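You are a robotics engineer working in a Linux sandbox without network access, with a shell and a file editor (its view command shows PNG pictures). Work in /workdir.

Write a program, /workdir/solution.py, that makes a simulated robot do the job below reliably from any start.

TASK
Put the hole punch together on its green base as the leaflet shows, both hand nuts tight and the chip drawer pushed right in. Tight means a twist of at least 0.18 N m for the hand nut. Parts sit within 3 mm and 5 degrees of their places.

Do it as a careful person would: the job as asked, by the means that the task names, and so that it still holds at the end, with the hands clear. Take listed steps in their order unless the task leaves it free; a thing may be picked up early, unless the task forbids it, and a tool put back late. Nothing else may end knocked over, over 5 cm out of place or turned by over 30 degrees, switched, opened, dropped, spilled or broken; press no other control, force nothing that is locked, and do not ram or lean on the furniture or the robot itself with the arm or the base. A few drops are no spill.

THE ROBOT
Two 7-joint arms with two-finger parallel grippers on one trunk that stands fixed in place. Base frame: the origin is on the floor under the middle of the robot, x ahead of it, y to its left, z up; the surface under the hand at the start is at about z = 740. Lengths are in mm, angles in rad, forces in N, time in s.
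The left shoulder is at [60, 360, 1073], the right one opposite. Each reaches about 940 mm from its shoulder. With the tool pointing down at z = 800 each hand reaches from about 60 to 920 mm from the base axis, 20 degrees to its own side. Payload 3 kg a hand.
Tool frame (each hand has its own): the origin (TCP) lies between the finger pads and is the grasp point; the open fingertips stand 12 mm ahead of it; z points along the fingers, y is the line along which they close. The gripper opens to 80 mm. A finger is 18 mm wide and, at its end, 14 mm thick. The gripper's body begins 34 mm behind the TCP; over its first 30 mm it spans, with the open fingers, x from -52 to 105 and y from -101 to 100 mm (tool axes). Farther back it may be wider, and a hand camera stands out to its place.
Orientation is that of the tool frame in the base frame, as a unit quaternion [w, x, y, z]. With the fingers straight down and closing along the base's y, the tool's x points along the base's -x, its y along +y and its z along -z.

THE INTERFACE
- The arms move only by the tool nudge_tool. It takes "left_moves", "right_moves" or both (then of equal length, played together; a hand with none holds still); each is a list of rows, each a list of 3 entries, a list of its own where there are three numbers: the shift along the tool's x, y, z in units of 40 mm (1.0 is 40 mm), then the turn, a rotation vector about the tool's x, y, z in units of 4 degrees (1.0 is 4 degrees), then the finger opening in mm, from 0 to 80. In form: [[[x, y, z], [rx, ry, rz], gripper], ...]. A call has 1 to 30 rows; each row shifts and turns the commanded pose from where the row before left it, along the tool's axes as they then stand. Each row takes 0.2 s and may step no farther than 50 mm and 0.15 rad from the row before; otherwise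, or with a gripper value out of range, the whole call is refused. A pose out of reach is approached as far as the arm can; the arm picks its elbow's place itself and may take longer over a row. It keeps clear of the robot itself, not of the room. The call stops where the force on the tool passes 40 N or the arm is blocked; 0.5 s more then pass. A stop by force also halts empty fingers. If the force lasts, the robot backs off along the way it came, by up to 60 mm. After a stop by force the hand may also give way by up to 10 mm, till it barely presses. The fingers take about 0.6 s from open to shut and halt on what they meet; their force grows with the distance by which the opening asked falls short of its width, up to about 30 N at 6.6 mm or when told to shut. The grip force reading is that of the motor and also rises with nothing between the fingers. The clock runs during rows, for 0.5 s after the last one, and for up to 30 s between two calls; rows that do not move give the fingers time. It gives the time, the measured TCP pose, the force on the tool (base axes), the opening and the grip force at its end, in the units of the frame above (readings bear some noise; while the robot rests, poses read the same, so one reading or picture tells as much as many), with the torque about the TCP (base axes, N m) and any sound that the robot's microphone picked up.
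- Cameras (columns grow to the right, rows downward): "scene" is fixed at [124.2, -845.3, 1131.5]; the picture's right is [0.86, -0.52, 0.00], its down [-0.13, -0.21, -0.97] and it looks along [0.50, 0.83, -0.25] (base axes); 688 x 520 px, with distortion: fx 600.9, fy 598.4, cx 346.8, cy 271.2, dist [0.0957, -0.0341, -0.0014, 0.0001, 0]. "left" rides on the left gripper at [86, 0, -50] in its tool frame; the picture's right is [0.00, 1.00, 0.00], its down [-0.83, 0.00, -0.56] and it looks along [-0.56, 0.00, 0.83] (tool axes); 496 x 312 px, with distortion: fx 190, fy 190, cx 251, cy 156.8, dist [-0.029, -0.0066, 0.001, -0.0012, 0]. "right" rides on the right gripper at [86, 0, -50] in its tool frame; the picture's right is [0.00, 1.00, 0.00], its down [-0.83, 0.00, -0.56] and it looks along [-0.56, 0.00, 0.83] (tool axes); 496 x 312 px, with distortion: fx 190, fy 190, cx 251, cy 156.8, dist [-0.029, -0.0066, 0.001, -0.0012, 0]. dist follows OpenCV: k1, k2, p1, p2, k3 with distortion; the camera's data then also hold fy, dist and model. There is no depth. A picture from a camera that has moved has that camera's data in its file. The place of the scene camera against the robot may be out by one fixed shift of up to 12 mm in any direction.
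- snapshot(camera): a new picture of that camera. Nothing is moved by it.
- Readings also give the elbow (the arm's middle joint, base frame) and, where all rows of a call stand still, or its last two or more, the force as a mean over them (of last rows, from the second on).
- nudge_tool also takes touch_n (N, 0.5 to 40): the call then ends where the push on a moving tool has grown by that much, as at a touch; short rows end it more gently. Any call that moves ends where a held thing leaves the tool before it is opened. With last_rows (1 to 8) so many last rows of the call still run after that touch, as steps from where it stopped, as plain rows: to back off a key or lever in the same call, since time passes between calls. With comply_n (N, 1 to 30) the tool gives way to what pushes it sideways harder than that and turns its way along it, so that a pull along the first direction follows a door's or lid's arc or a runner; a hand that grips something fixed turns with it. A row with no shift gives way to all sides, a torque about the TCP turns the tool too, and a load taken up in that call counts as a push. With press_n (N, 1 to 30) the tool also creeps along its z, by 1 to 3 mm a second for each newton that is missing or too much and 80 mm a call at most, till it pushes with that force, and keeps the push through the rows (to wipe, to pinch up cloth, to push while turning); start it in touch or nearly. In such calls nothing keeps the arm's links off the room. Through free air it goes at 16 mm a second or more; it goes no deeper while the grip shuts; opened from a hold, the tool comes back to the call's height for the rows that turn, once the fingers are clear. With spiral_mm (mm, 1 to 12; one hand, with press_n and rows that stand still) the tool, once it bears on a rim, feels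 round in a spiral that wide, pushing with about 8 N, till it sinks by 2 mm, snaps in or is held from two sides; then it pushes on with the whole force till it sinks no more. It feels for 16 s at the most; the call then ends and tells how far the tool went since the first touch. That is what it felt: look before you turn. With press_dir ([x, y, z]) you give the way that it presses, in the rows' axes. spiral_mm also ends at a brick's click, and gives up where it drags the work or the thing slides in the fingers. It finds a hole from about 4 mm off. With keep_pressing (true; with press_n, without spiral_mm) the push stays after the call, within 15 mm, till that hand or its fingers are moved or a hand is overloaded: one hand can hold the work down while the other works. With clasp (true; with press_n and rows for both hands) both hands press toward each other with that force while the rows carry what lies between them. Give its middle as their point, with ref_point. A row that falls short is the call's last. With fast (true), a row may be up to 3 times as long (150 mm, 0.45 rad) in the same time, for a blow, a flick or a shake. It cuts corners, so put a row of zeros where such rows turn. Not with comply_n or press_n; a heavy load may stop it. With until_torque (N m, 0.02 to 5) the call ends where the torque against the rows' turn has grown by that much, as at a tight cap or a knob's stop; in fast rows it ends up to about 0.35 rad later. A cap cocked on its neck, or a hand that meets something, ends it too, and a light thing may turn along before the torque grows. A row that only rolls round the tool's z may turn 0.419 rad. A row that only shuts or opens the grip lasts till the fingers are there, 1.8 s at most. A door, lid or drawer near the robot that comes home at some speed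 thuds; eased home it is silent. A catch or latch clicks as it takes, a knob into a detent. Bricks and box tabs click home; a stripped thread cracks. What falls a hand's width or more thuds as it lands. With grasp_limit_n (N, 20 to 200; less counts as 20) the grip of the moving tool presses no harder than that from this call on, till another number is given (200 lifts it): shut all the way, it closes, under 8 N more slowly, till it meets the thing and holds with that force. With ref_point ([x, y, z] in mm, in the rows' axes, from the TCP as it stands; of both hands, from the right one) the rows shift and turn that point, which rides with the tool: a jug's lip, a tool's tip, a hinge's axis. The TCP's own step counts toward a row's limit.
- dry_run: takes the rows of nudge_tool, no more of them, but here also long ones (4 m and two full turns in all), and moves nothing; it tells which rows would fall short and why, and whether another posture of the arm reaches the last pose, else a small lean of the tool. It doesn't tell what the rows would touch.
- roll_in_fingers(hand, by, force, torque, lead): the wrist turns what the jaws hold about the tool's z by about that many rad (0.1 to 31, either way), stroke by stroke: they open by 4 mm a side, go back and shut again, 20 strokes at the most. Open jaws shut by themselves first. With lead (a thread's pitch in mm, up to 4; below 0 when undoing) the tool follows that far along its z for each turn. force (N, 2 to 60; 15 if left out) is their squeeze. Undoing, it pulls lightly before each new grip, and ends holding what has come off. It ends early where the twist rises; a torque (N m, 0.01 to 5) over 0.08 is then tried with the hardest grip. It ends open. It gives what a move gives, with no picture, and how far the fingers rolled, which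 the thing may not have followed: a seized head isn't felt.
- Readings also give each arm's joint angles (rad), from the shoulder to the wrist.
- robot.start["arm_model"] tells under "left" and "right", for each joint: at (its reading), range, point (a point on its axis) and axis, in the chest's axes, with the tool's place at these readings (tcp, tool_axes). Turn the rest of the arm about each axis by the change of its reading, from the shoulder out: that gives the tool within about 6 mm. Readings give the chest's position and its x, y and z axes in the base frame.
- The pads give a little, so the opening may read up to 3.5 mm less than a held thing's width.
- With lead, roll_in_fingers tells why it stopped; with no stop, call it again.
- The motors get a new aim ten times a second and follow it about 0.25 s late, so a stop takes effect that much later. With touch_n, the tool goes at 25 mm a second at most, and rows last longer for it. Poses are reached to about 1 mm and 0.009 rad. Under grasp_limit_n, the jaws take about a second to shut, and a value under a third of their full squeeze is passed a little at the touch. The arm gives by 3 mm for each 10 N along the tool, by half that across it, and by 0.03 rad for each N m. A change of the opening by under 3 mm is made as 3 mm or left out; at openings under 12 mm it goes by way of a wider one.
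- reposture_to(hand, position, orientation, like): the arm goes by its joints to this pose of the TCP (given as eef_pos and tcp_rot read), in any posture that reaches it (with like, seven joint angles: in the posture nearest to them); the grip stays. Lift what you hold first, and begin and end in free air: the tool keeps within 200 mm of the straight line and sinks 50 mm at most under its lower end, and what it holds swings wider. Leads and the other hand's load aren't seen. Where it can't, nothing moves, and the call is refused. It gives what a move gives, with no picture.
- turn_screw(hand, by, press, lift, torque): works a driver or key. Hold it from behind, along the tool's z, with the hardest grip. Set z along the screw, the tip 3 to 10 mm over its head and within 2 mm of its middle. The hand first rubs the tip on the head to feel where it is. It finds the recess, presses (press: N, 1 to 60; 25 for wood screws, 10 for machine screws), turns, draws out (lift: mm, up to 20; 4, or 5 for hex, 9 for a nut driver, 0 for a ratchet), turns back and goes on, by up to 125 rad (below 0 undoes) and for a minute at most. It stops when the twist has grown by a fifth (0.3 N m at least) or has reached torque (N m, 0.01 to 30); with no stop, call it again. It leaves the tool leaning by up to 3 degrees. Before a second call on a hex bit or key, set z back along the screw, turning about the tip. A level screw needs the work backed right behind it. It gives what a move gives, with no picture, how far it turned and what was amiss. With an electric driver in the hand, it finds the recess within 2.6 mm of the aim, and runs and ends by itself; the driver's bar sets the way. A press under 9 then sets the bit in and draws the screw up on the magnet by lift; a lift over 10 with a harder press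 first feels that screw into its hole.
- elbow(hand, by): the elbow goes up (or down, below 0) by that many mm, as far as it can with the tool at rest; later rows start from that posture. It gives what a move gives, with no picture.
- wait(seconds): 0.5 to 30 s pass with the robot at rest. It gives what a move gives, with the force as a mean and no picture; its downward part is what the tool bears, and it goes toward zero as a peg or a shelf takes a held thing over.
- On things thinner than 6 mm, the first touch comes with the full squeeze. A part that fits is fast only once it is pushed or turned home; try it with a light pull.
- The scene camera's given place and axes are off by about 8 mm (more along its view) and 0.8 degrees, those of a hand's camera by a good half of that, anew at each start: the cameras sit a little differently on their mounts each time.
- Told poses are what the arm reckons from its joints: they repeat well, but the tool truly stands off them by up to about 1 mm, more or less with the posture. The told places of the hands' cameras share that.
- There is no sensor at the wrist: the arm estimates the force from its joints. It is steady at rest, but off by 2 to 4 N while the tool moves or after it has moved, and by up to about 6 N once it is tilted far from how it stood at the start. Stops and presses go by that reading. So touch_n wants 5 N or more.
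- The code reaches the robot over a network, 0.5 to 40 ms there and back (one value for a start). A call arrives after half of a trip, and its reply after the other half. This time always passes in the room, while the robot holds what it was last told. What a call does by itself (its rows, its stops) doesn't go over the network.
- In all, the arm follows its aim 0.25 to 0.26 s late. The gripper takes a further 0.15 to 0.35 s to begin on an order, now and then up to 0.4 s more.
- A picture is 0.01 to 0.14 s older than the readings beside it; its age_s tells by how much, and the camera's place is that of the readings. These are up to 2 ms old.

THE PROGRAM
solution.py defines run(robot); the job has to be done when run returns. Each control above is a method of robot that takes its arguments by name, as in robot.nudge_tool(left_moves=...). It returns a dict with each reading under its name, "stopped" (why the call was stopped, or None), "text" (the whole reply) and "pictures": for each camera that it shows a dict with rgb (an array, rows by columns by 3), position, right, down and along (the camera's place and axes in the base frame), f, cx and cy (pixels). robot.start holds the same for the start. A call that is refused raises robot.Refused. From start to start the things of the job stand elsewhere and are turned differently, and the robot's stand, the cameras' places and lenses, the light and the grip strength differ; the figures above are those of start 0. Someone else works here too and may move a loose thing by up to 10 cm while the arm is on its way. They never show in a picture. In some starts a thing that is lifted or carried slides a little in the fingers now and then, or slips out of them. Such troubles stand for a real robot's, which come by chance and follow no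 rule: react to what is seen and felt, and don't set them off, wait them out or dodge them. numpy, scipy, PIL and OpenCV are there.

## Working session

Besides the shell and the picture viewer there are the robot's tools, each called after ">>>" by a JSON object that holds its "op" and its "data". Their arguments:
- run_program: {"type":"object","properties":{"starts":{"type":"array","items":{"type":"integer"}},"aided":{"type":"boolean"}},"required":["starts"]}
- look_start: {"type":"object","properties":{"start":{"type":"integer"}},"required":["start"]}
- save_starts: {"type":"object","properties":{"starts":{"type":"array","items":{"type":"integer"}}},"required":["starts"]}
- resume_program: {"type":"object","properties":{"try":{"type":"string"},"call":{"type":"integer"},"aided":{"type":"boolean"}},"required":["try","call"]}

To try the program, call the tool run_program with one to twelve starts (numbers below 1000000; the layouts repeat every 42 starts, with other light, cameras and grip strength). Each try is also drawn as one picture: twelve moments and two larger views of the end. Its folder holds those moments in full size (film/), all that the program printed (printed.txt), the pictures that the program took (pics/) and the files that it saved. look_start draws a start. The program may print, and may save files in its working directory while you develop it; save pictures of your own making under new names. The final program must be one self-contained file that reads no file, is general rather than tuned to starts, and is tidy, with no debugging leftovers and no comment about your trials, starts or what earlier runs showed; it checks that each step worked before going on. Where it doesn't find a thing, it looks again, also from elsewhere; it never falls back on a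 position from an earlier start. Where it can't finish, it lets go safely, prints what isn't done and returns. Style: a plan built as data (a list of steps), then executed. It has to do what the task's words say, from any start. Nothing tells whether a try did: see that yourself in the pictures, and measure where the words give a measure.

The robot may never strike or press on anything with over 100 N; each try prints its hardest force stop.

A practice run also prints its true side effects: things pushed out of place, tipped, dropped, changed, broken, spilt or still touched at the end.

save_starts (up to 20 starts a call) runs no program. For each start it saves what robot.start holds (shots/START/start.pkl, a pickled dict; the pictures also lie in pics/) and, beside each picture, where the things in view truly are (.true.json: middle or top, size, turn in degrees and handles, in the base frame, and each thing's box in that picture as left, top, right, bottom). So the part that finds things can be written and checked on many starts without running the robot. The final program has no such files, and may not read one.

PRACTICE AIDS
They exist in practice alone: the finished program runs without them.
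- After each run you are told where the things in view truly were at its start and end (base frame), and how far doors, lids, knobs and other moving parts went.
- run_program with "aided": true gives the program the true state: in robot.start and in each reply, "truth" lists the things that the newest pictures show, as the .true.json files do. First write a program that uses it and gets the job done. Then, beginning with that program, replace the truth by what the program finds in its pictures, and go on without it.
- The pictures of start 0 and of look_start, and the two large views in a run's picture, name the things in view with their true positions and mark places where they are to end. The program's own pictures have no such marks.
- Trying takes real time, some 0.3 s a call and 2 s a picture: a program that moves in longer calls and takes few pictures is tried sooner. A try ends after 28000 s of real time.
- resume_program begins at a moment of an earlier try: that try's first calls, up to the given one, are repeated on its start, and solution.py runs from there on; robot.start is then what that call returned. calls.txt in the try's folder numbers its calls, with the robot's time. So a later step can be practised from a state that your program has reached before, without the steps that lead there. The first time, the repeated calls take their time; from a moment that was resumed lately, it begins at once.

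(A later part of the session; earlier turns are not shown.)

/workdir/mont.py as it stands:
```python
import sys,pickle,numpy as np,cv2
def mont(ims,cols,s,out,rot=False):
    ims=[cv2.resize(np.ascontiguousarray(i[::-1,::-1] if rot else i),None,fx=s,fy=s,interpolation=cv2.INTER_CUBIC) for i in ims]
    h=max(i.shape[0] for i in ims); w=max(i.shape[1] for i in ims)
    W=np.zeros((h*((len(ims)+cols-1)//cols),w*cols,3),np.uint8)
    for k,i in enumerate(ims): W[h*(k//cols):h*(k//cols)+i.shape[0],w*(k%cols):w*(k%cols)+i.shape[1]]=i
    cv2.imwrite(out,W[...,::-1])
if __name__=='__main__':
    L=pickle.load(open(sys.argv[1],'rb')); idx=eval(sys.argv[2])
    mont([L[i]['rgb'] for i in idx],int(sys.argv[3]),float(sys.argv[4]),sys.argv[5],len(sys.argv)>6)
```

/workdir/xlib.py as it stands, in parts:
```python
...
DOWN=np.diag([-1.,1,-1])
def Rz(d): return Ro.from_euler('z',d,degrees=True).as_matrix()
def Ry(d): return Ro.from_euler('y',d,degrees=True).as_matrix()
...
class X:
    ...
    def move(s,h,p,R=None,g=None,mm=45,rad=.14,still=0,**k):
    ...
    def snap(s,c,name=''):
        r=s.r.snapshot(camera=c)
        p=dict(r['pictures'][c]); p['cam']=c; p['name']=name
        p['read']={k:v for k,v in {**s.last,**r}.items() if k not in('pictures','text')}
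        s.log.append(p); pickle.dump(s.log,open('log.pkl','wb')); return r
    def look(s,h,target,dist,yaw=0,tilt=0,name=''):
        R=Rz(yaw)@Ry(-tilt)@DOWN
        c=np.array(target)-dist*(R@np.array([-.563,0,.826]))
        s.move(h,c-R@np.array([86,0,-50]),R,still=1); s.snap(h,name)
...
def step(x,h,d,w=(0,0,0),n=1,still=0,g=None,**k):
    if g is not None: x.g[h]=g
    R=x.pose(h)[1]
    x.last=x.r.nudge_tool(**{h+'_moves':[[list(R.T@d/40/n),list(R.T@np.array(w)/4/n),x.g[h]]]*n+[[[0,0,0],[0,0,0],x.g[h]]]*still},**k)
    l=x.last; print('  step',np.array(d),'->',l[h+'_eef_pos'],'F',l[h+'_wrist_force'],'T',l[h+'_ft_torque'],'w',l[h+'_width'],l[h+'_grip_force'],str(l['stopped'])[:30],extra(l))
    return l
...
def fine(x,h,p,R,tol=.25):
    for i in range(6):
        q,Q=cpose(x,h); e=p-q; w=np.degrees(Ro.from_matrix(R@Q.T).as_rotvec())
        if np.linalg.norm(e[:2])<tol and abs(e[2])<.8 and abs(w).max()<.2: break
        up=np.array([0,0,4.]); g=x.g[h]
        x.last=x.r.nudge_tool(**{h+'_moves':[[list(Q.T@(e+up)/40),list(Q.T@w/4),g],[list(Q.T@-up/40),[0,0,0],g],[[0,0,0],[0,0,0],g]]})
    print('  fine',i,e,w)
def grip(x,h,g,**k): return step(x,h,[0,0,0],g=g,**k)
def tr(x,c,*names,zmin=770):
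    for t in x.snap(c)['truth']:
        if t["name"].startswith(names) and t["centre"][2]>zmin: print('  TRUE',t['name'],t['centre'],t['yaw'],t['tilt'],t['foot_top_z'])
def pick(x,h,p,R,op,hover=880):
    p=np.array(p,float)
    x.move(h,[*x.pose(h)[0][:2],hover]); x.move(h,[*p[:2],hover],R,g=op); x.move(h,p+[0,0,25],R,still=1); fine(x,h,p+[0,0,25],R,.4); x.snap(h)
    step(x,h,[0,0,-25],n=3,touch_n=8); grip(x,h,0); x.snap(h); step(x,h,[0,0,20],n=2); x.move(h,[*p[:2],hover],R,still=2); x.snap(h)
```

View /workdir/v/a.png

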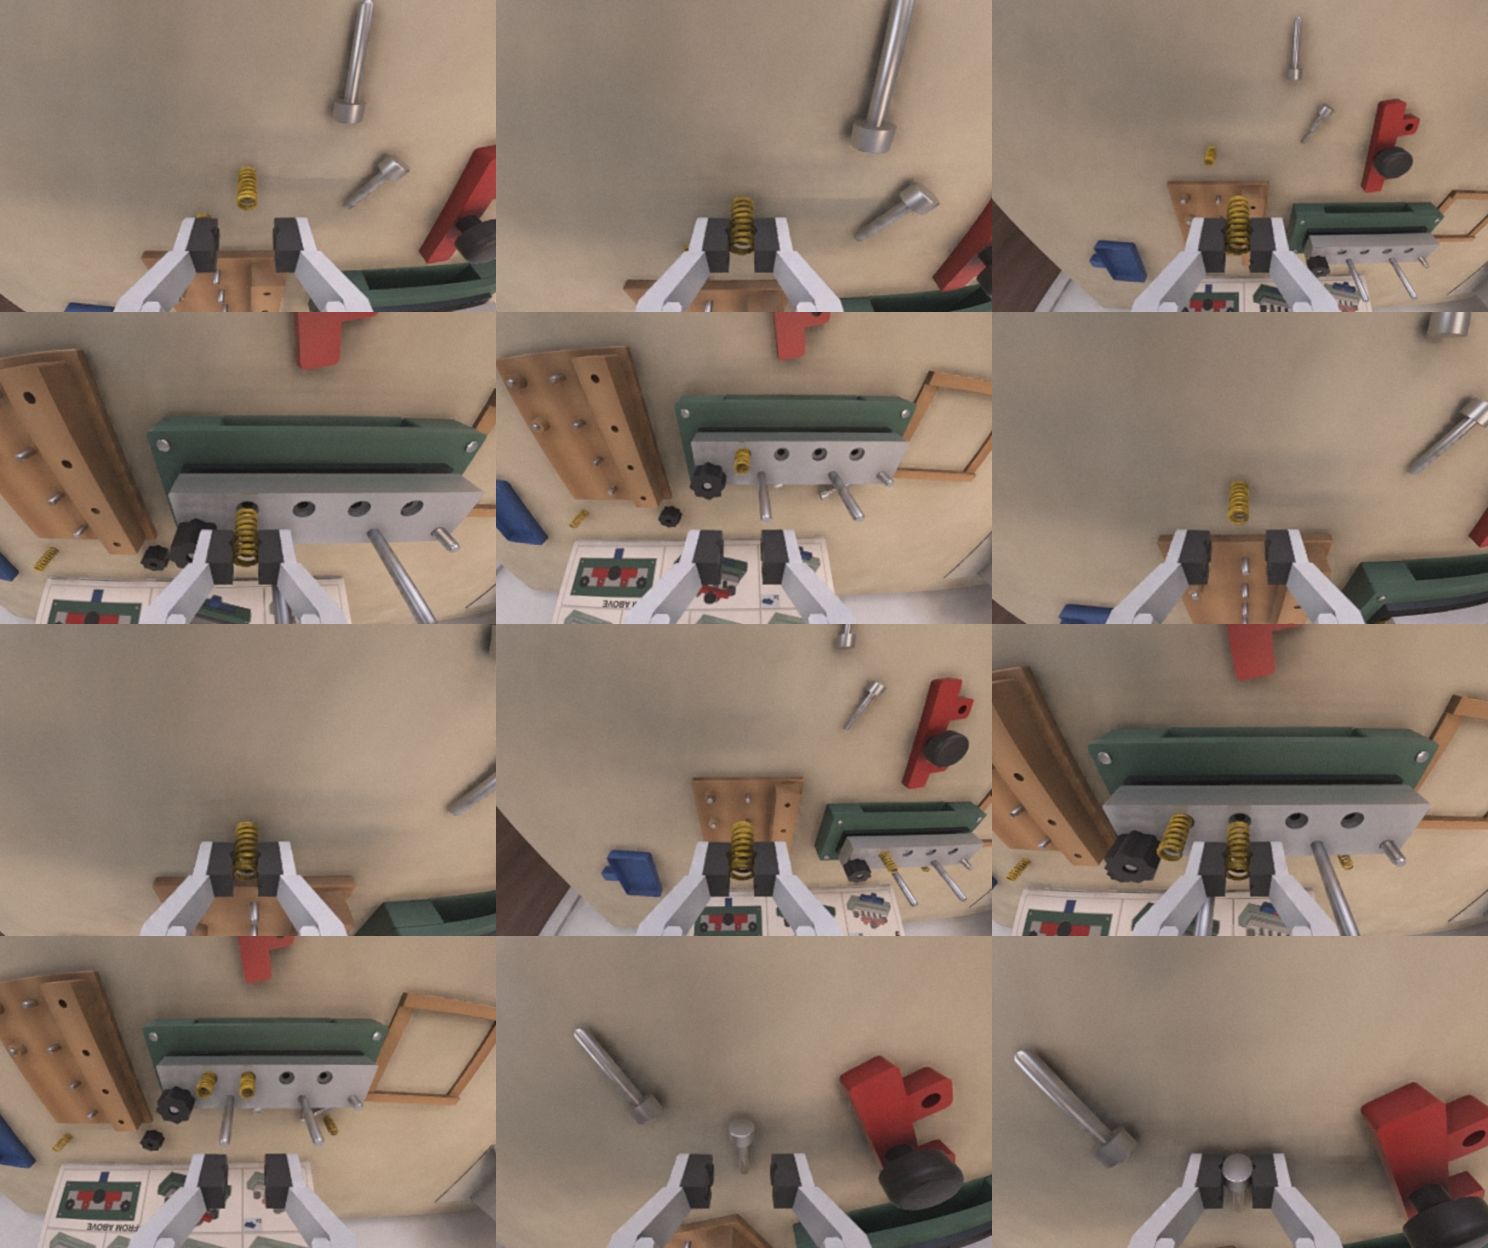

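```bash
cd /workdir && python3 mont.py runs/014_start0/log.pkl '[12,14,15,16,17,18]' 3 1 v/a.png; python3 mont.py runs/008_start0/log.pkl '[0,1,2,3,5,7,8,9,10,11,12,13]' 3 1 v/b.png;  python3 mont.py runs/009_start0/log.pkl '[0,1,2,3,4,5,6,7,8,10,12]' 3 1 v/c.png
```

```text
(no output)
```

View /workdir/v/a.png

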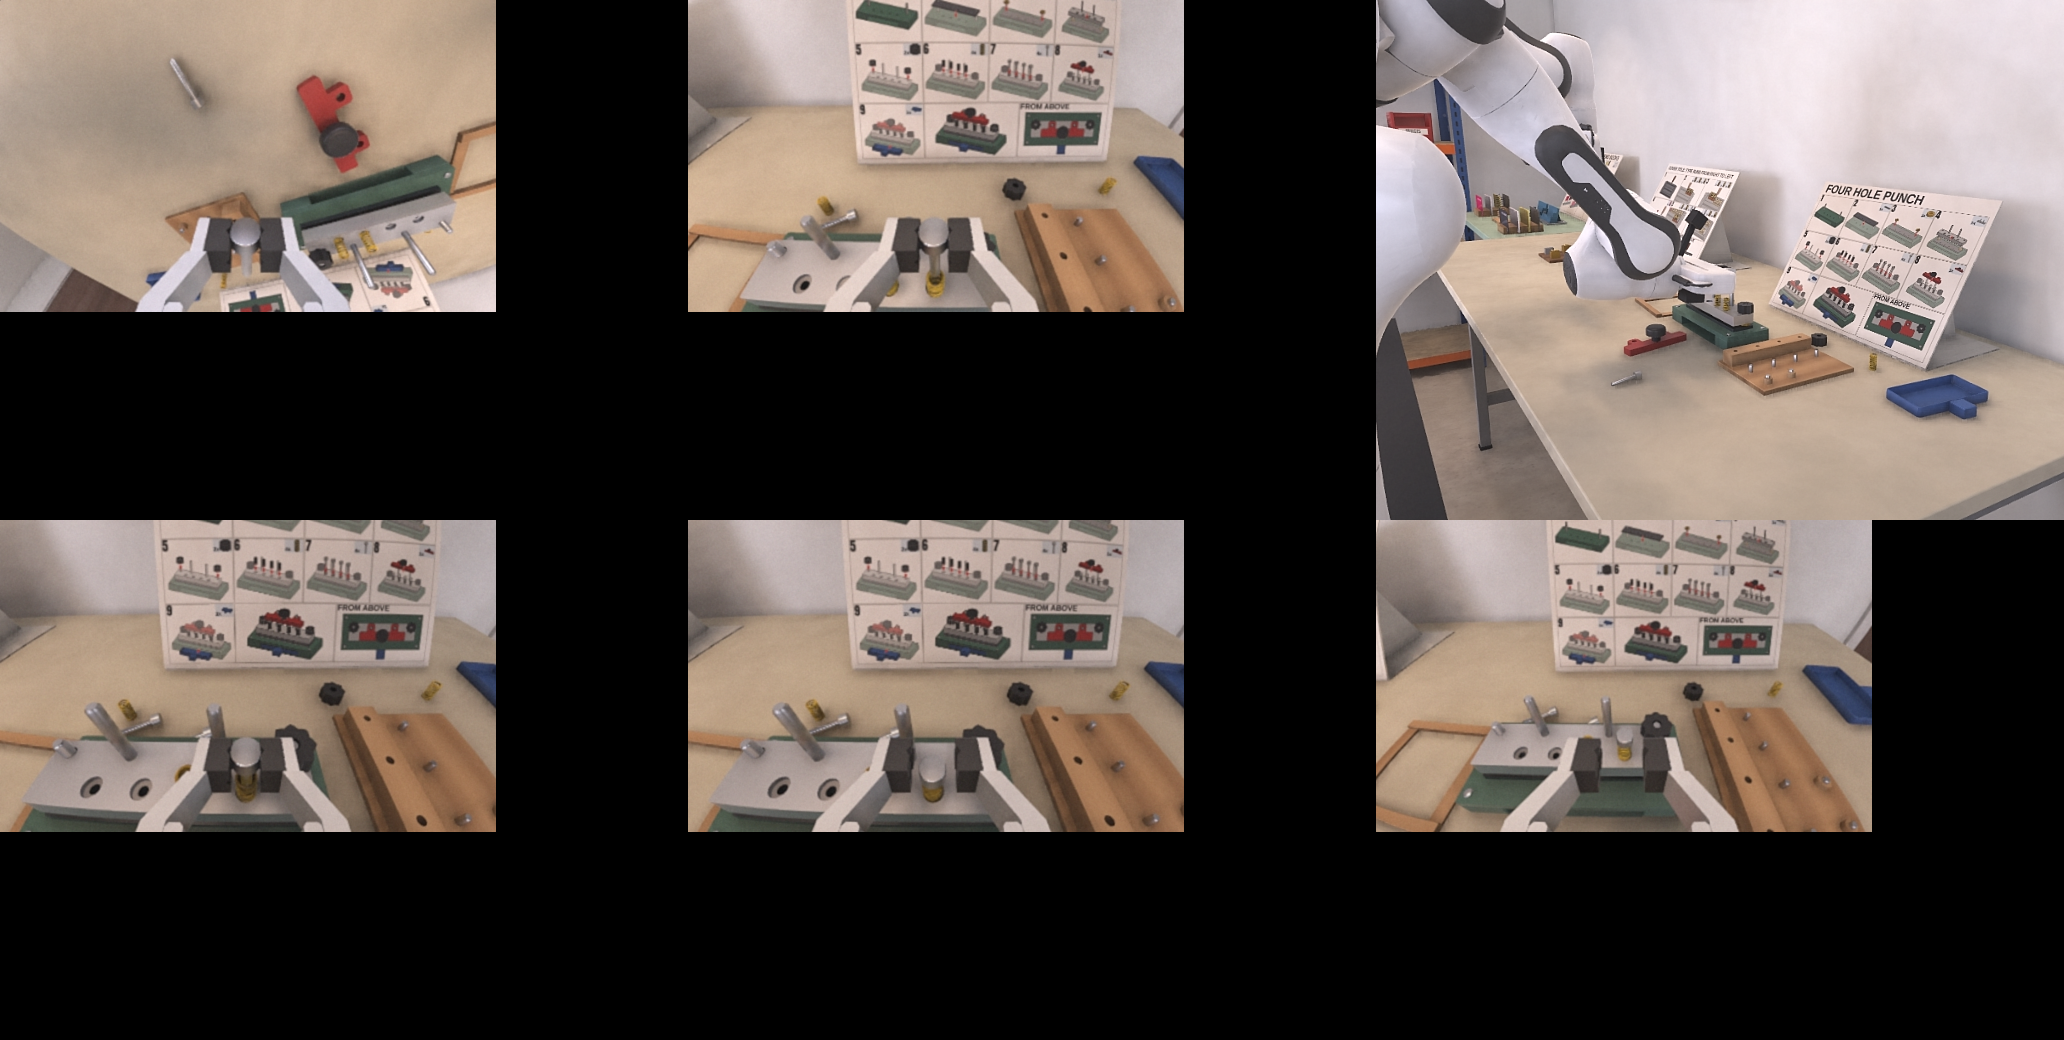

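View /workdir/v/b.png

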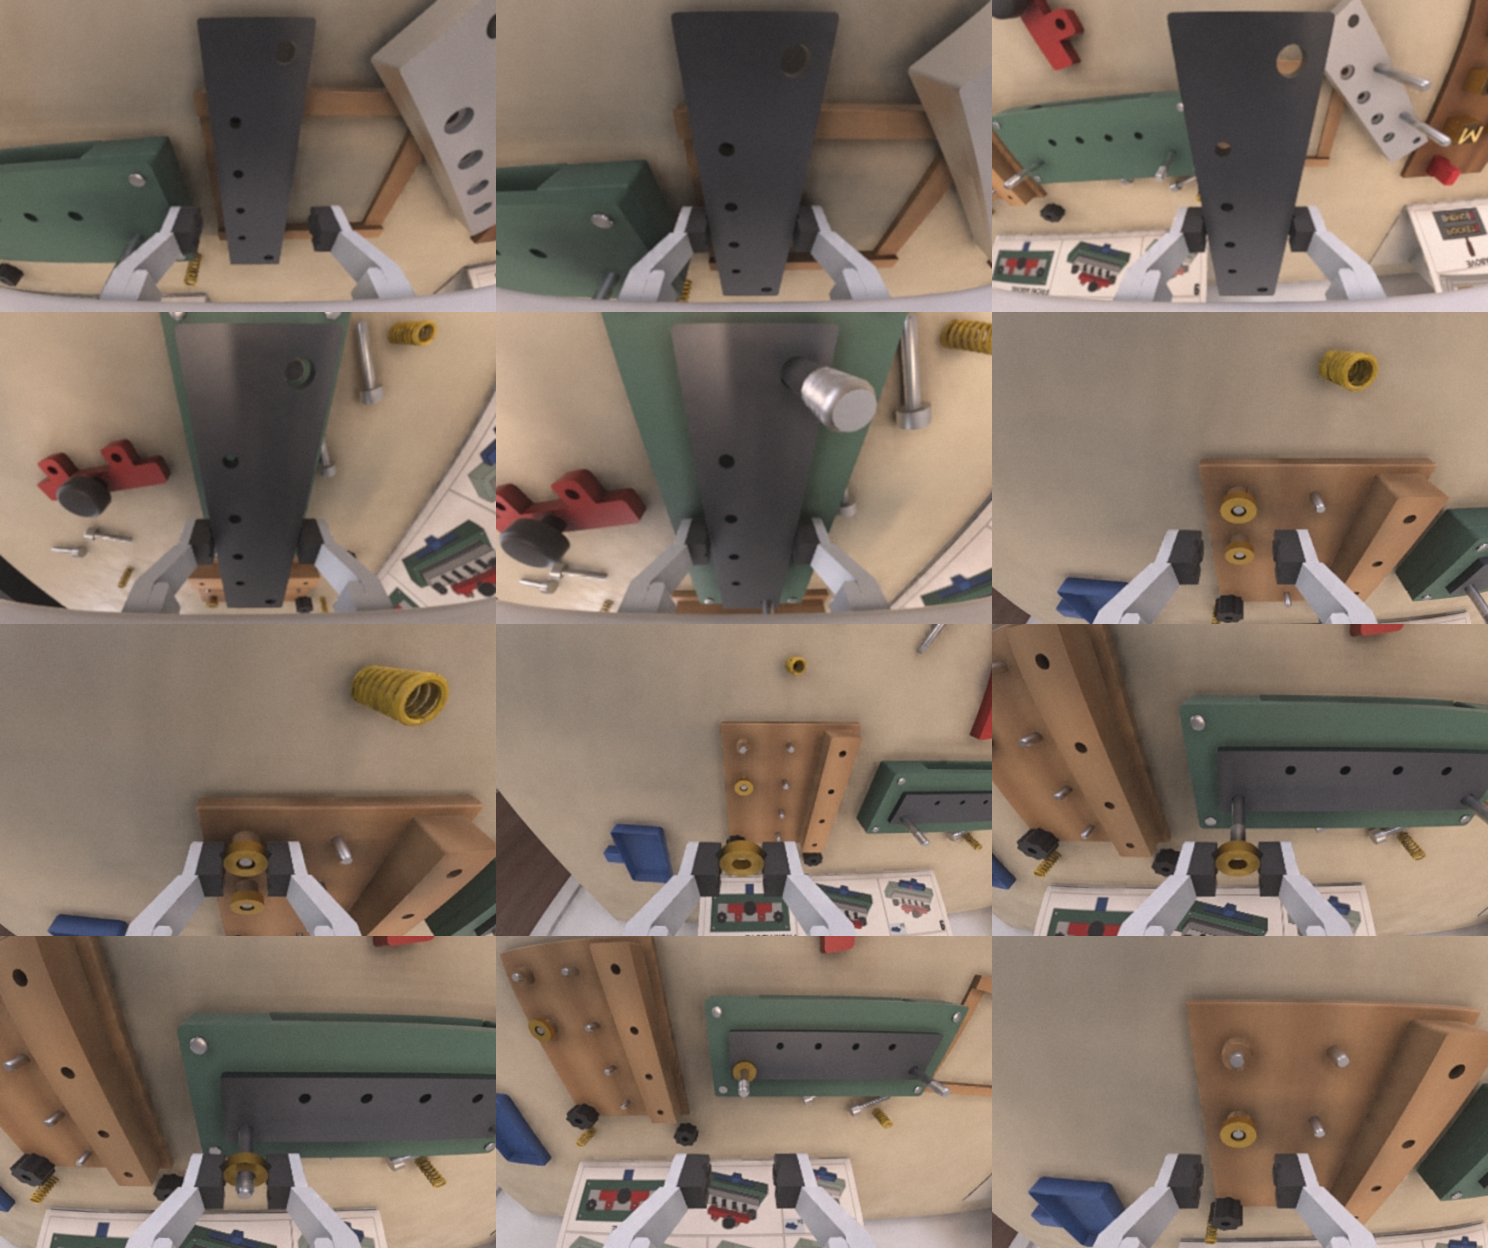

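View /workdir/v/c.png

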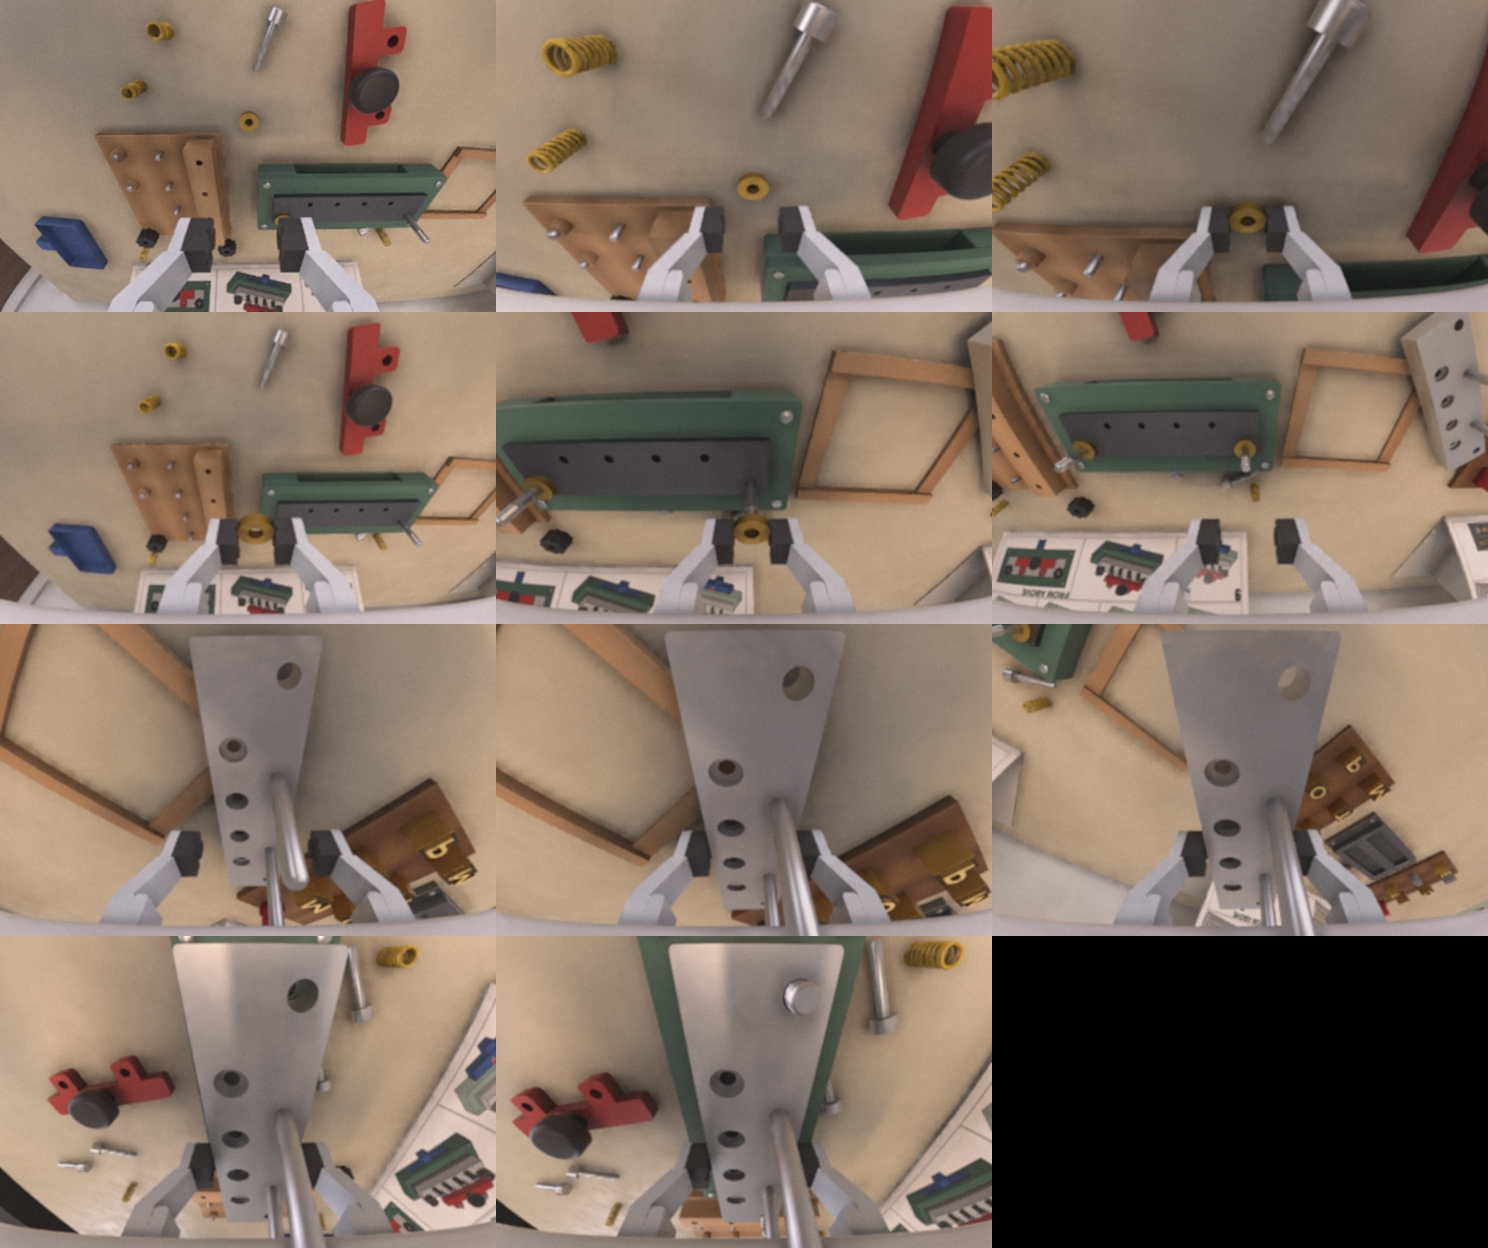

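```bash
cd /workdir && cat > e10.py <<'E'
def run(robot):
    x=X(robot); h='right'; x.g[h]=50
    x.move(h,[560,51,950])
    x.last=robot.reposture_to(hand=h,position=[540,0,950],orientation=[0,0,1,0],like=[0.215, -0.19, 0.115, 2.234, 0.024, 1.1, 0.318])
    pick(x,h,[542.3,81.6,770],Rz(10+90)@DOWN,50,900); tr(x,'scene','press')
    R=Rz(0)@DOWN
    x.move(h,[670,100,900],R);x.move(h,[670,100,886],R,still=1); fine(x,h,np.array([670,100,886]),R);tr(x,h,'press'); x.snap('scene')
    for i in range(12):
        if step(x,h,[0,0,-3],touch_n=5)['stopped']: break
    tr(x,h,'punch','press')
    grip(x,h,44); tr(x,h,'punch','press'); x.move(h,[670,100,930]); tr(x,h,'punch','press')
    # drawer
    x.look(h,[799,-329,750],170,0,0); x.look(h,[799,-345,750],130,84,0)
    pick(x,h,[795.3,-364,754],Rz(84)@DOWN,40,880); tr(x,'scene','chip',zmin=0)
    x.move(h,[520,-100,880],DOWN); x.move(h,[520,100,880],DOWN); x.snap(h)
    x.move(h,[540,100,770],DOWN,still=1); fine(x,h,np.array([540,100,770]),DOWN); tr(x,h,'chip',zmin=0); x.snap('scene')
    x.move(h,[540,100,756],DOWN,still=1); tr(x,h,'chip',zmin=0)
    for i in range(12):
        if step(x,h,[5,0,0],touch_n=6)['stopped']: break
    tr(x,h,'chip',zmin=0);x.snap('scene')
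E
cat xlib.py e10.py > solution.py
```

```text
(no output)
```

>>> {"op": "resume_program", "data": {"try": "014_start0", "call": 500, "aided": true}}

```text
start 0: the program ran to its end; ended at 566 s after 108 calls; force stops 0; side effects: w punch drawer is still touched; picture: runs/015_start0/film.png
truly, at the start (base frame, mm): die plate middle [673.0, 255.0, 751.0], turned -4.0 degrees; guide block middle [654.0, 386.0, 781.0], turned 42.0 degrees; brass spacer middle [614.0, -161.0, 758.0], turned -90.0 degrees; brass spacer middle [658.0, -161.0, 758.0], turned -90.0 degrees; return spring middle [501.0, -85.0, 753.0], turned 124.0 degrees; punch pin middle [510.0, -4.0, 745.0], turned -114.0 degrees; return spring middle [801.0, -190.0, 753.0], turned 37.0 degrees; punch pin middle [752.0, 174.0, 745.0], turned 28.0 degrees; return spring middle [768.0, 191.0, 753.0], turned 27.0 degrees; punch pin middle [437.0, -35.0, 745.0], turned 93.0 degrees; return spring middle [544.0, -119.0, 753.0], turned 23.0 degrees; press bar middle [541.0, 89.0, 759.0], turned 10.0 degrees; chip drawer middle [799.0, -329.0, 748.0], turned -6.0 degrees; hand nut middle [763.0, -173.0, 756.0], turned -101.0 degrees; hand nut middle [801.0, -56.0, 748.0], turned -105.0 degrees; slat rest middle [676.0, 293.0, 744.0], turned -4.0 degrees
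truly, at the end (base frame, mm): die plate middle [680.0, 100.0, 771.0], turned -90.0 degrees; guide block middle [680.0, 100.0, 814.0], turned -90.0 degrees; return spring middle [670.0, 52.0, 806.0], turned 124.0 degrees; punch pin middle [671.0, 52.0, 803.0], turned 79.0 degrees; return spring middle [801.0, -190.0, 753.0], turned 37.0 degrees; punch pin middle [437.0, -35.0, 745.0], turned 93.0 degrees; return spring middle [670.0, 84.0, 806.0], turned 23.0 degrees; press bar middle [677.0, 101.0, 843.0], turned -90.0 degrees; chip drawer middle [593.0, 100.0, 750.0], turned -89.0 degrees; hand nut middle [692.0, 22.0, 805.0], turned -1.0 degrees; hand nut middle [801.0, -56.0, 748.0], turned -105.0 degrees; slat rest middle [676.0, 293.0, 744.0], turned -4.0 degrees; parts board middle [680.0, -115.0, 754.0], turned -90.0 degrees; brass letter middle [585.0, 495.0, 760.0], turned -90.0 degrees; brass letter middle [638.0, 495.0, 760.0], turned 2.0 degrees; brass letter middle [585.0, 555.0, 760.0], turned -88.0 degrees
]
  step [ 0  0 -3] -> [670.0, 99.6, 870.6] F [1.5, -0.4, 0.2] T [0.01, 0.06, 0.05] w 34.6 29.8 None []
  step [ 0  0 -3] -> [670.0, 99.4, 867.4] F [1.3, -0.6, -0.2] T [0.23, 0.11, 0.06] w 34.6 29.8 None []
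  step [ 0  0 -3] -> [670.0, 99.5, 864.0] F [1.6, -1.0, -0.5] T [0.17, 0.03, 0.12] w 34.6 30.2 None []
  step [ 0  0 -3] -> [669.9, 99.6, 861.3] F [1.4, -1.3, -1.0] T [0.02, 0.11, 0.02] w 34.6 29.8 None []
  step [ 0  0 -3] -> [670.0, 99.5, 858.7] F [2.1, -1.0, -0.8] T [0.03, 0.32, 0.16] w 34.6 30.3 None []
  step [ 0  0 -3] -> [670.0, 99.5, 857.2] F [1.5, -1.1, 3.0] T [-0.12, 0.19, 0.13] w 34.6 30.1 None []
  step [ 0  0 -3] -> [669.8, 99.4, 857.0] F [1.5, -0.3, 6.6] T [-0.19, 0.21, 0.08] w 34.6 29.9 None []
  step [ 0  0 -3] -> [669.9, 100.5, 854.2] F [0.8, 0.0, 7.4] T [-0.1, 0.05, 0.09] w 34.6 29.8 None []
  TRUE punch pin [670.0, 52.0, 804.0] 79.0 0 [779.0, 828.0]
  TRUE press bar [677.0, 101.0, 845.0] -89.0 3 [822.0, 867.0]
  step [0 0 0] -> [669.8, 100.5, 854.2] F [0.9, -1.8, 1.1] T [0.23, -0.13, -0.1] w 44.7 0.0 None []
  TRUE punch pin [671.0, 52.0, 803.0] 79.0 0 [779.0, 828.0]
  TRUE press bar [677.0, 101.0, 843.0] -90.0 5 [819.0, 867.0]
right to [670. 100. 930.] err [-0.4 -1.7 -5.6] [ 0.34  0.34 -0.  ] F [1.3, 0.1, 0.1] w 44.7 t 528.9 real 0.5 None []
  TRUE punch pin [671.0, 52.0, 803.0] 79.0 0 [779.0, 828.0]
  TRUE press bar [677.0, 101.0, 843.0] -90.0 5 [819.0, 867.0]
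  fine 5 [-0.3   0.14 -0.03] [-0.    0.16 -0.22]
  step [  0   0 -25] -> [794.6, -364.3, 754.1] F [0.7, -0.2, 2.6] T [-0.04, 0.08, 0.12] w 39.7 0.0 None []
  step [0 0 0] -> [794.8, -364.4, 754.0] F [0.3, 0.5, 2.6] T [-0.14, 0.04, 0.12] w 23.3 30.3 None []
  step [ 0  0 20] -> [795.3, -364.6, 774.6] F [0.5, 0.1, -0.4] T [-0.16, 0.14, -0.23] w 23.3 29.8 None []
  TRUE chip drawer [798.0, -329.0, 873.0] -5.0 0 [864.0, 882.0]
  fine 5 [-0.35  0.18 -0.39] [-0.21  0.06  0.11]
  TRUE chip drawer [574.0, 101.0, 764.0] -90.0 1 [755.0, 773.0]
  TRUE chip drawer [575.0, 100.0, 750.0] -90.0 0 [742.0, 759.0]
  step [5 0 0] -> [544.7, 99.3, 756.4] F [-0.8, -1.7, 0.2] T [0.02, -0.05, 0.02] w 23.3 29.5 None []
  step [5 0 0] -> [549.8, 99.1, 755.9] F [-0.3, -2.1, 0.3] T [0.2, 0.04, 0.06] w 23.3 29.8 None []
  step [5 0 0] -> [554.6, 99.2, 756.2] F [-0.8, -0.6, 1.3] T [-0.02, 0.06, 0.0] w 23.3 29.7 None []
  step [5 0 0] -> [558.3, 99.4, 755.9] F [0.9, -0.4, 2.7] T [0.0, 0.03, -0.02] w 23.3 29.8 stopped in row 1 (right hand): []
  TRUE chip drawer [593.0, 100.0, 750.0] -89.0 0 [742.0, 759.0]
```

```bash
cd /workdir && head -30 runs/015_start0/printed.txt | cut -c1-200; tail -12 runs/015_start0/calls.txt; python3 -c "
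import pickle
L=pickle.load(open('runs/015_start0/log.pkl','rb')); print(len(L),[(i,p['cam'][0]) for i,p in enumerate(L)])"; python3 mont.py runs/015_start0/log.pkl '[0,1,2,4,6,7,8,9,10,11,12,13,15,16,18,19]' 4 1 v/a.png
```

```text
  fine 4 [-0.25  0.12  0.24] [-0.19  0.09  0.07]
  step [  0   0 -25] -> [541.7, 81.2, 769.6] F [-0.2, -0.5, 2.2] T [-0.05, -0.11, 0.12] w 49.8 0.1 None []
  step [0 0 0] -> [541.5, 81.3, 769.5] F [0.3, -0.5, 2.1] T [-0.14, -0.2, 0.17] w 34.6 29.8 None []
  step [ 0  0 20] -> [541.6, 81.9, 789.7] F [0.7, -0.1, -1.0] T [0.11, 0.18, -0.02] w 34.6 29.9 None []
  TRUE press bar [541.0, 88.0, 890.0] 11.0 0 [871.0, 909.0]
  fine 5 [-0.64 -0.41 -0.03] [ 0.11  0.16 -0.07]
  TRUE press bar [676.0, 100.0, 875.0] -89.0 1 [855.0, 894.0]
  step [ 0  0 -3] -> [669.4, 99.5, 882.0] F [0.3, 0.7, -0.8] T [-0.19, 0.06, 0.18] w 34.6 30.0 None []
  step [ 0  0 -3] -> [669.7, 99.5, 879.4] F [0.0, 0.0, 0.0] T [0.03, -0.03, 0.07] w 34.6 29.6 None []
  step [ 0  0 -3] -> [669.8, 99.4, 876.5] F [1.7, 0.2, -0.1] T [-0.01, 0.17, 0.1] w 34.6 29.7 None []
  step [ 0  0 -3] -> [669.9, 99.5, 873.2] F [1.6, -0.7, 0.0] T [0.04, 0.1, 0.08] w 34.6 29.2 None []
  step [ 0  0 -3] -> [670.0, 99.6, 870.6] F [1.5, -0.4, 0.2] T [0.01, 0.06, 0.05] w 34.6 29.8 None []
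  step [ 0  0 -3] -> [670.0, 99.4, 867.4] F [1.3, -0.6, -0.2] T [0.23, 0.11, 0.06] w 34.6 29.8 None []
  step [ 0  0 -3] -> [670.0, 99.5, 864.0] F [1.6, -1.0, -0.5] T [0.17, 0.03, 0.12] w 34.6 30.2 None []
  step [ 0  0 -3] -> [669.9, 99.6, 861.3] F [1.4, -1.3, -1.0] T [0.02, 0.11, 0.02] w 34.6 29.8 None []
  step [ 0  0 -3] -> [670.0, 99.5, 858.7] F [2.1, -1.0, -0.8] T [0.03, 0.32, 0.16] w 34.6 30.3 None []
  step [ 0  0 -3] -> [670.0, 99.5, 857.2] F [1.5, -1.1, 3.0] T [-0.12, 0.19, 0.13] w 34.6 30.1 None []
  step [ 0  0 -3] -> [669.8, 99.4, 857.0] F [1.5, -0.3, 6.6] T [-0.19, 0.21, 0.08] w 34.6 29.9 None []
  step [ 0  0 -3] -> [669.9, 100.5, 854.2] F [0.8, 0.0, 7.4] T [-0.1, 0.05, 0.09] w 34.6 29.8 None []
  TRUE punch pin [670.0, 52.0, 804.0] 79.0 0 [779.0, 828.0]
  TRUE press bar [677.0, 101.0, 845.0] -89.0 3 [822.0, 867.0]
  step [0 0 0] -> [669.8, 100.5, 854.2] F [0.9, -1.8, 1.1] T [0.23, -0.13, -0.1] w 44.7 0.0 None []
  TRUE punch pin [671.0, 52.0, 803.0] 79.0 0 [779.0, 828.0]
  TRUE press bar [677.0, 101.0, 843.0] -90.0 5 [819.0, 867.0]
right to [670. 100. 930.] err [-0.4 -1.7 -5.6] [ 0.34  0.34 -0.  ] F [1.3, 0.1, 0.1] w 44.7 t 528.9 real 0.5 None []
  TRUE punch pin [671.0, 52.0, 803.0] 79.0 0 [779.0, 828.0]
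  TRUE press bar [677.0, 101.0, 843.0] -90.0 5 [819.0, 867.0]
  fine 5 [-0.3   0.14 -0.03] [-0.    0.16 -0.22]
  step [  0   0 -25] -> [794.6, -364.3, 754.1] F [0.7, -0.2, 2.6] T [-0.04, 0.08, 0.12] w 39.7 0.0 None []
  step [0 0 0] -> [794.8, -364.4, 754.0] F [0.3, 0.5, 2.6] T [-0.14, 0.04, 0.12] w 23.3 30.3 None []
597 561.2 s snapshot
598 562.3 s nudge_tool
599 562.3 s snapshot
600 562.4 s snapshot
601 563.3 s nudge_tool
602 563.3 s snapshot
603 564.0 s nudge_tool
604 564.7 s nudge_tool
605 565.4 s nudge_tool
606 566.5 s nudge_tool
607 566.5 s snapshot
608 566.5 s snapshot
21 [(0, 'r'), (1, 'r'), (2, 'r'), (3, 's'), (4, 'r'), (5, 's'), (6, 'r'), (7, 'r'), (8, 'r'), (9, 'r'), (10, 'r'), (11, 'r'), (12, 'r'), (13, 'r'), (14, 's'), (15, 'r'), (16, 'r'), (17, 's'), (18, 'r'), (19, 'r'), (20, 's')]
```

View /workdir/v/a.png

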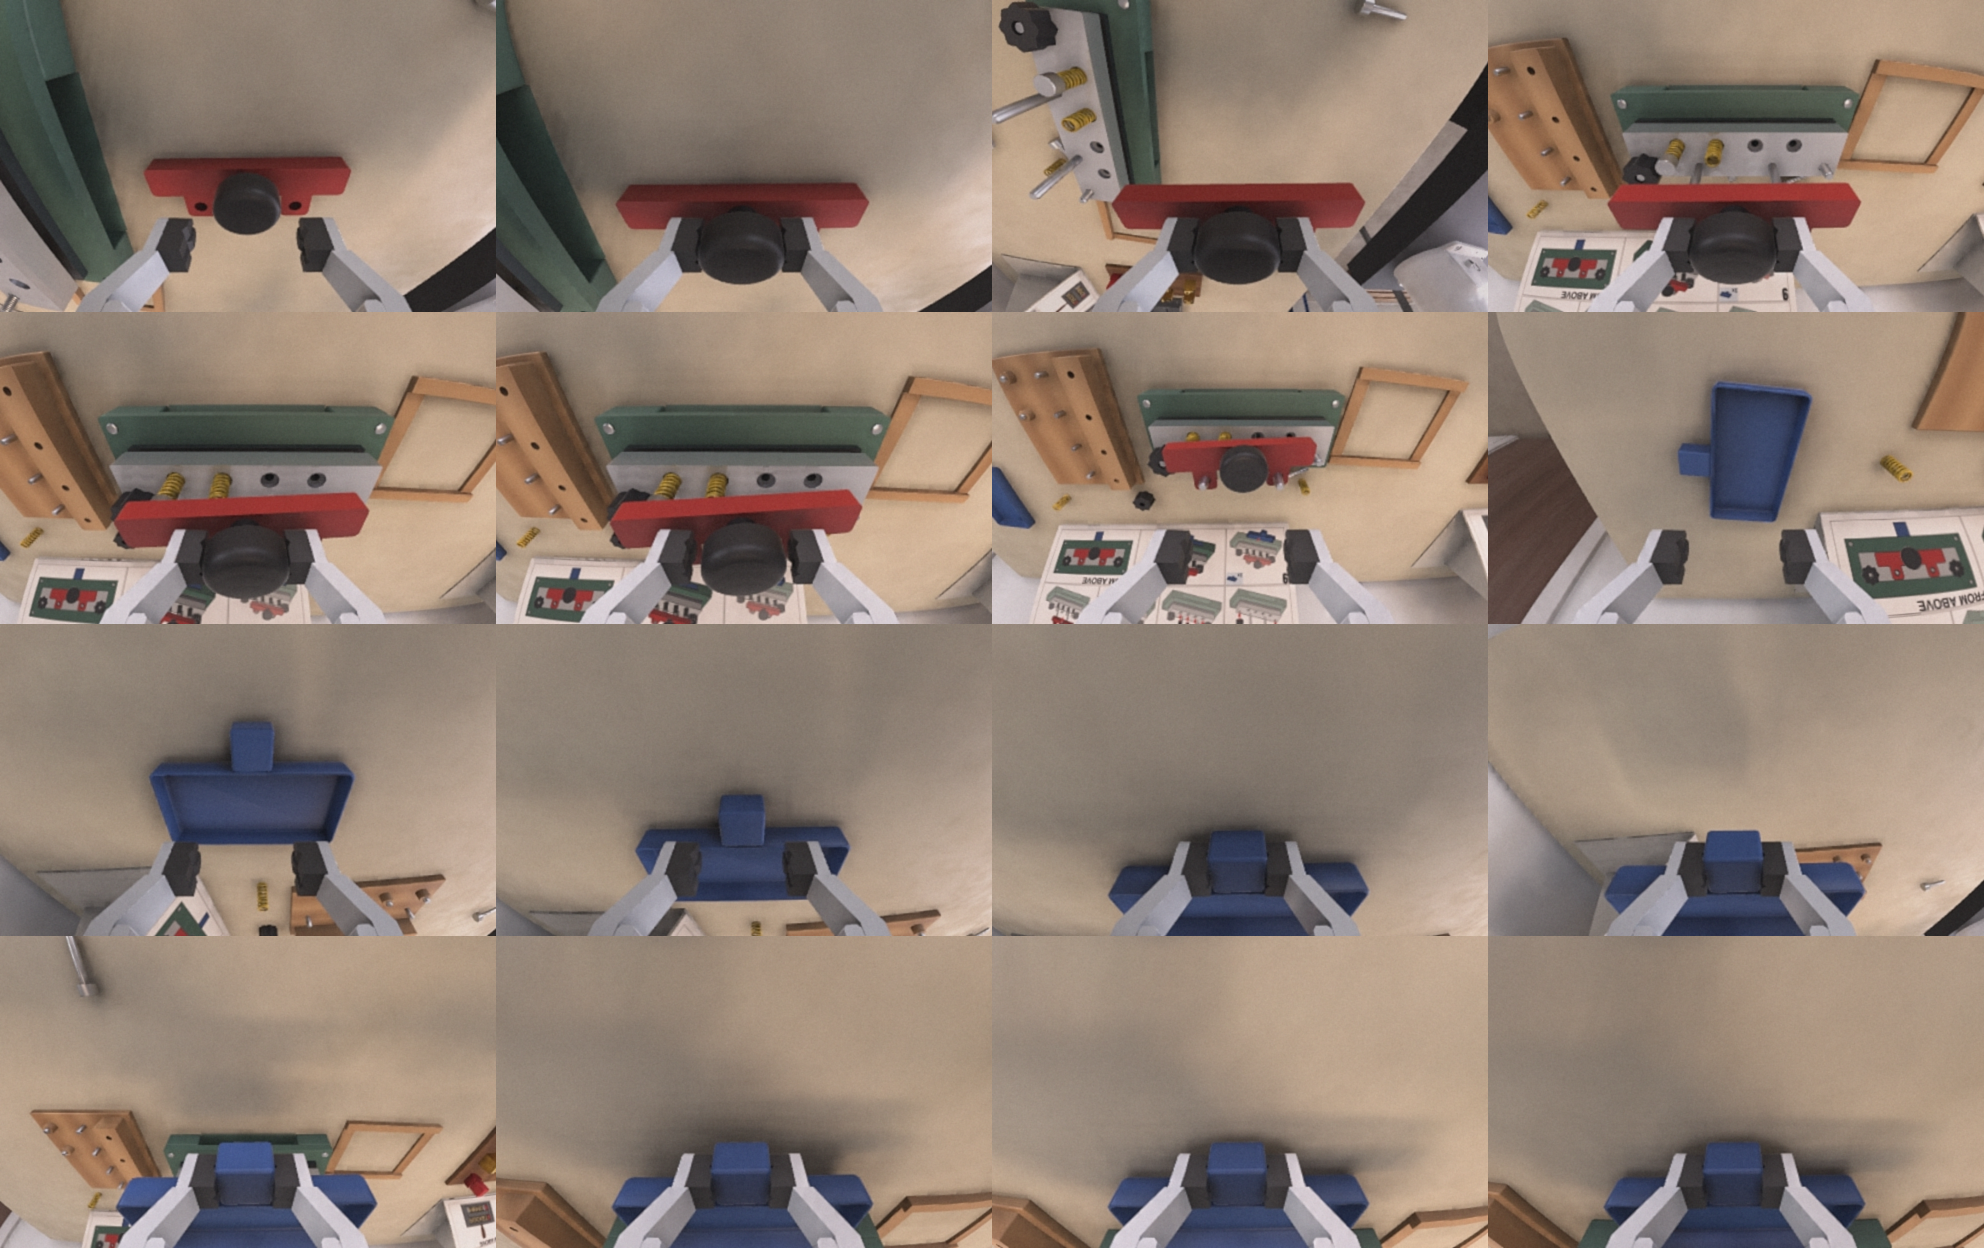

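```bash
cd /workdir && cat > e11.py <<'E'
def run(robot):
    x=X(robot); h='right'; x.g[h]=0
    for i in range(8):
        if step(x,h,[3,0,0],touch_n=8,still=0)['stopped']: tr(x,h,'chip',zmin=0)
    tr(x,h,'chip',zmin=0)
    print(x.last['text'])
    x.move(h,[500,100,757],DOWN); step(x,h,[0,0,-3]);  grip(x,h,40); x.move(h,[500,100,900],DOWN);tr(x,h,'chip',zmin=0)
    x.move(h,[590,100,800],DOWN,g=80,still=1); x.snap(h)
    x.move(h,[590,140,790],DOWN,g=80,still=1); x.snap(h)
    x.move(h,[590,60,790],DOWN,g=80,still=1); x.snap(h)
    x.move(h,[540,100,790],DOWN,g=80,still=1); x.snap(h)
    x.move(h,[570,100,775],Ry(-15)@DOWN,g=80,still=1); x.snap(h)
    x.move(h,[570,100,850],DOWN,g=80,still=1); x.snap(h)
E
cat xlib.py e11.py > solution.py
```

```text
(no output)
```

>>> {"op": "resume_program", "data": {"try": "015_start0", "call": 608, "aided": true}}

```text
start 0: the program ran to its end; ended at 583 s after 27 calls; force stops 0; side effects: none; picture: runs/016_start0/film.png
truly, at the start (base frame, mm): die plate middle [673.0, 255.0, 751.0], turned -4.0 degrees; guide block middle [654.0, 386.0, 781.0], turned 42.0 degrees; brass spacer middle [614.0, -161.0, 758.0], turned -90.0 degrees; brass spacer middle [658.0, -161.0, 758.0], turned -90.0 degrees; return spring middle [501.0, -85.0, 753.0], turned 124.0 degrees; punch pin middle [510.0, -4.0, 745.0], turned -114.0 degrees; return spring middle [801.0, -190.0, 753.0], turned 37.0 degrees; punch pin middle [752.0, 174.0, 745.0], turned 28.0 degrees; return spring middle [768.0, 191.0, 753.0], turned 27.0 degrees; punch pin middle [437.0, -35.0, 745.0], turned 93.0 degrees; return spring middle [544.0, -119.0, 753.0], turned 23.0 degrees; press bar middle [541.0, 89.0, 759.0], turned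 10.0 degrees; chip drawer middle [799.0, -329.0, 748.0], turned -6.0 degrees; hand nut middle [763.0, -173.0, 756.0], turned -101.0 degrees; hand nut middle [801.0, -56.0, 748.0], turned -105.0 degrees; slat rest middle [676.0, 293.0, 744.0], turned -4.0 degrees
truly, at the end (base frame, mm): die plate middle [680.0, 100.0, 771.0], turned -90.0 degrees; guide block middle [680.0, 100.0, 814.0], turned -90.0 degrees; return spring middle [670.0, 52.0, 806.0], turned 124.0 degrees; punch pin middle [671.0, 52.0, 803.0], turned 79.0 degrees; return spring middle [801.0, -190.0, 753.0], turned 37.0 degrees; punch pin middle [752.0, 174.0, 745.0], turned 28.0 degrees; punch pin middle [437.0, -35.0, 745.0], turned 93.0 degrees; return spring middle [670.0, 84.0, 806.0], turned 23.0 degrees; press bar middle [677.0, 101.0, 843.0], turned -90.0 degrees; chip drawer middle [535.0, 101.0, 748.0], turned -89.0 degrees; hand nut middle [692.0, 22.0, 805.0], turned -1.0 degrees; hand nut middle [801.0, -56.0, 748.0], turned -105.0 degrees; slat rest middle [676.0, 293.0, 744.0], turned -4.0 degrees; parts board middle [680.0, -115.0, 754.0], turned -90.0 degrees; brass letter middle [585.0, 495.0, 760.0], turned -90.0 degrees; brass letter middle [638.0, 495.0, 760.0], turned 2.0 degrees
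  step [3 0 0] -> [558.6, 98.9, 756.3] F [0.8, -0.6, 1.3] T [0.02, 0.07, -0.01] w 23.3 29.5 stopped in row 1 (right hand): []
  TRUE chip drawer [594.0, 100.0, 750.0] -89.0 0 [742.0, 759.0]
  step [3 0 0] -> [561.4, 99.2, 756.0] F [0.3, -0.3, 0.3] T [-0.06, -0.03, 0.06] w 23.3 30.2 None []
  step [3 0 0] -> [565.0, 99.5, 755.9] F [-0.1, -0.7, 0.7] T [-0.09, 0.04, -0.18] w 23.3 30.3 None []
  step [3 0 0] -> [567.5, 99.3, 756.4] F [-0.1, -0.7, -0.5] T [-0.02, -0.01, 0.09] w 23.3 30.1 None []
  step [3 0 0] -> [570.7, 99.6, 756.1] F [0.0, -1.0, -0.5] T [-0.05, -0.09, -0.02] w 23.3 29.8 None []
  step [3 0 0] -> [573.7, 99.7, 756.3] F [0.4, -0.8, -0.8] T [-0.04, 0.09, 0.11] w 23.3 29.8 None []
  step [3 0 0] -> [576.1, 99.1, 756.0] F [0.9, -0.9, 0.4] T [-0.03, 0.11, 0.13] w 23.3 30.0 None []
  step [3 0 0] -> [579.2, 99.4, 756.3] F [0.3, -0.3, 0.7] T [-0.05, 0.01, 0.07] w 23.3 29.4 None []
  TRUE chip drawer [614.0, 100.0, 751.0] -90.0 0 [742.0, 759.0]
time: 572.7
left_eef_pos: [501.2, 350.0, 999.8]
left_tcp_rot: [0.001, 0.002, 1.0, 0.0]
left_wrist_force: [-0.3, 2.3, 1.3]
left_ft_torque: [-0.06, -0.06, -0.06]
left_width: 55.9
left_grip_force: 0.0
left_joint angles: [-0.309, -0.236, 0.332, 2.519, 0.099, 0.846, -0.056]
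left_elbow: [70.0, 334.9, 1397.9]
right_eef_pos: [579.2, 99.4, 756.3]
right_tcp_rot: [0.002, 0.001, 1.0, -0.001]
right_wrist_force: [0.3, -0.3, 0.7]
right_ft_torque: [-0.05, 0.01, 0.07]
right_width: 23.3
right_grip_force: 29.4
right_joint angles: [0.618, 0.895, 0.124, 1.562, -0.155, 0.691, 0.817]
right_elbow: [296.8, -179.0, 1207.0]
right joints allow a turn about the tool's z of: [1.745, -4.887]
chest position: [-0.0, 0.0, 1073.2]
chest axes: [[1.0, 0.0, 0.0], [0.0, 1.0, 0.0], [0.0, 0.0, 1.0]]
stops so far: 1, the hardest at 40 N
  step [ 0  0 -3] -> [500.2, 99.3, 754.5] F [0.3, -1.1, 0.3] T [0.2, 0.03, 0.28] w 23.3 29.7 None []
  step [0 0 0] -> [500.2, 99.3, 754.5] F [0.3, -0.9, 1.0] T [0.19, 0.01, 0.27] w 40.3 0.0 None []
  TRUE chip drawer [535.0, 101.0, 748.0] -89.0 0 [740.0, 756.0]
```

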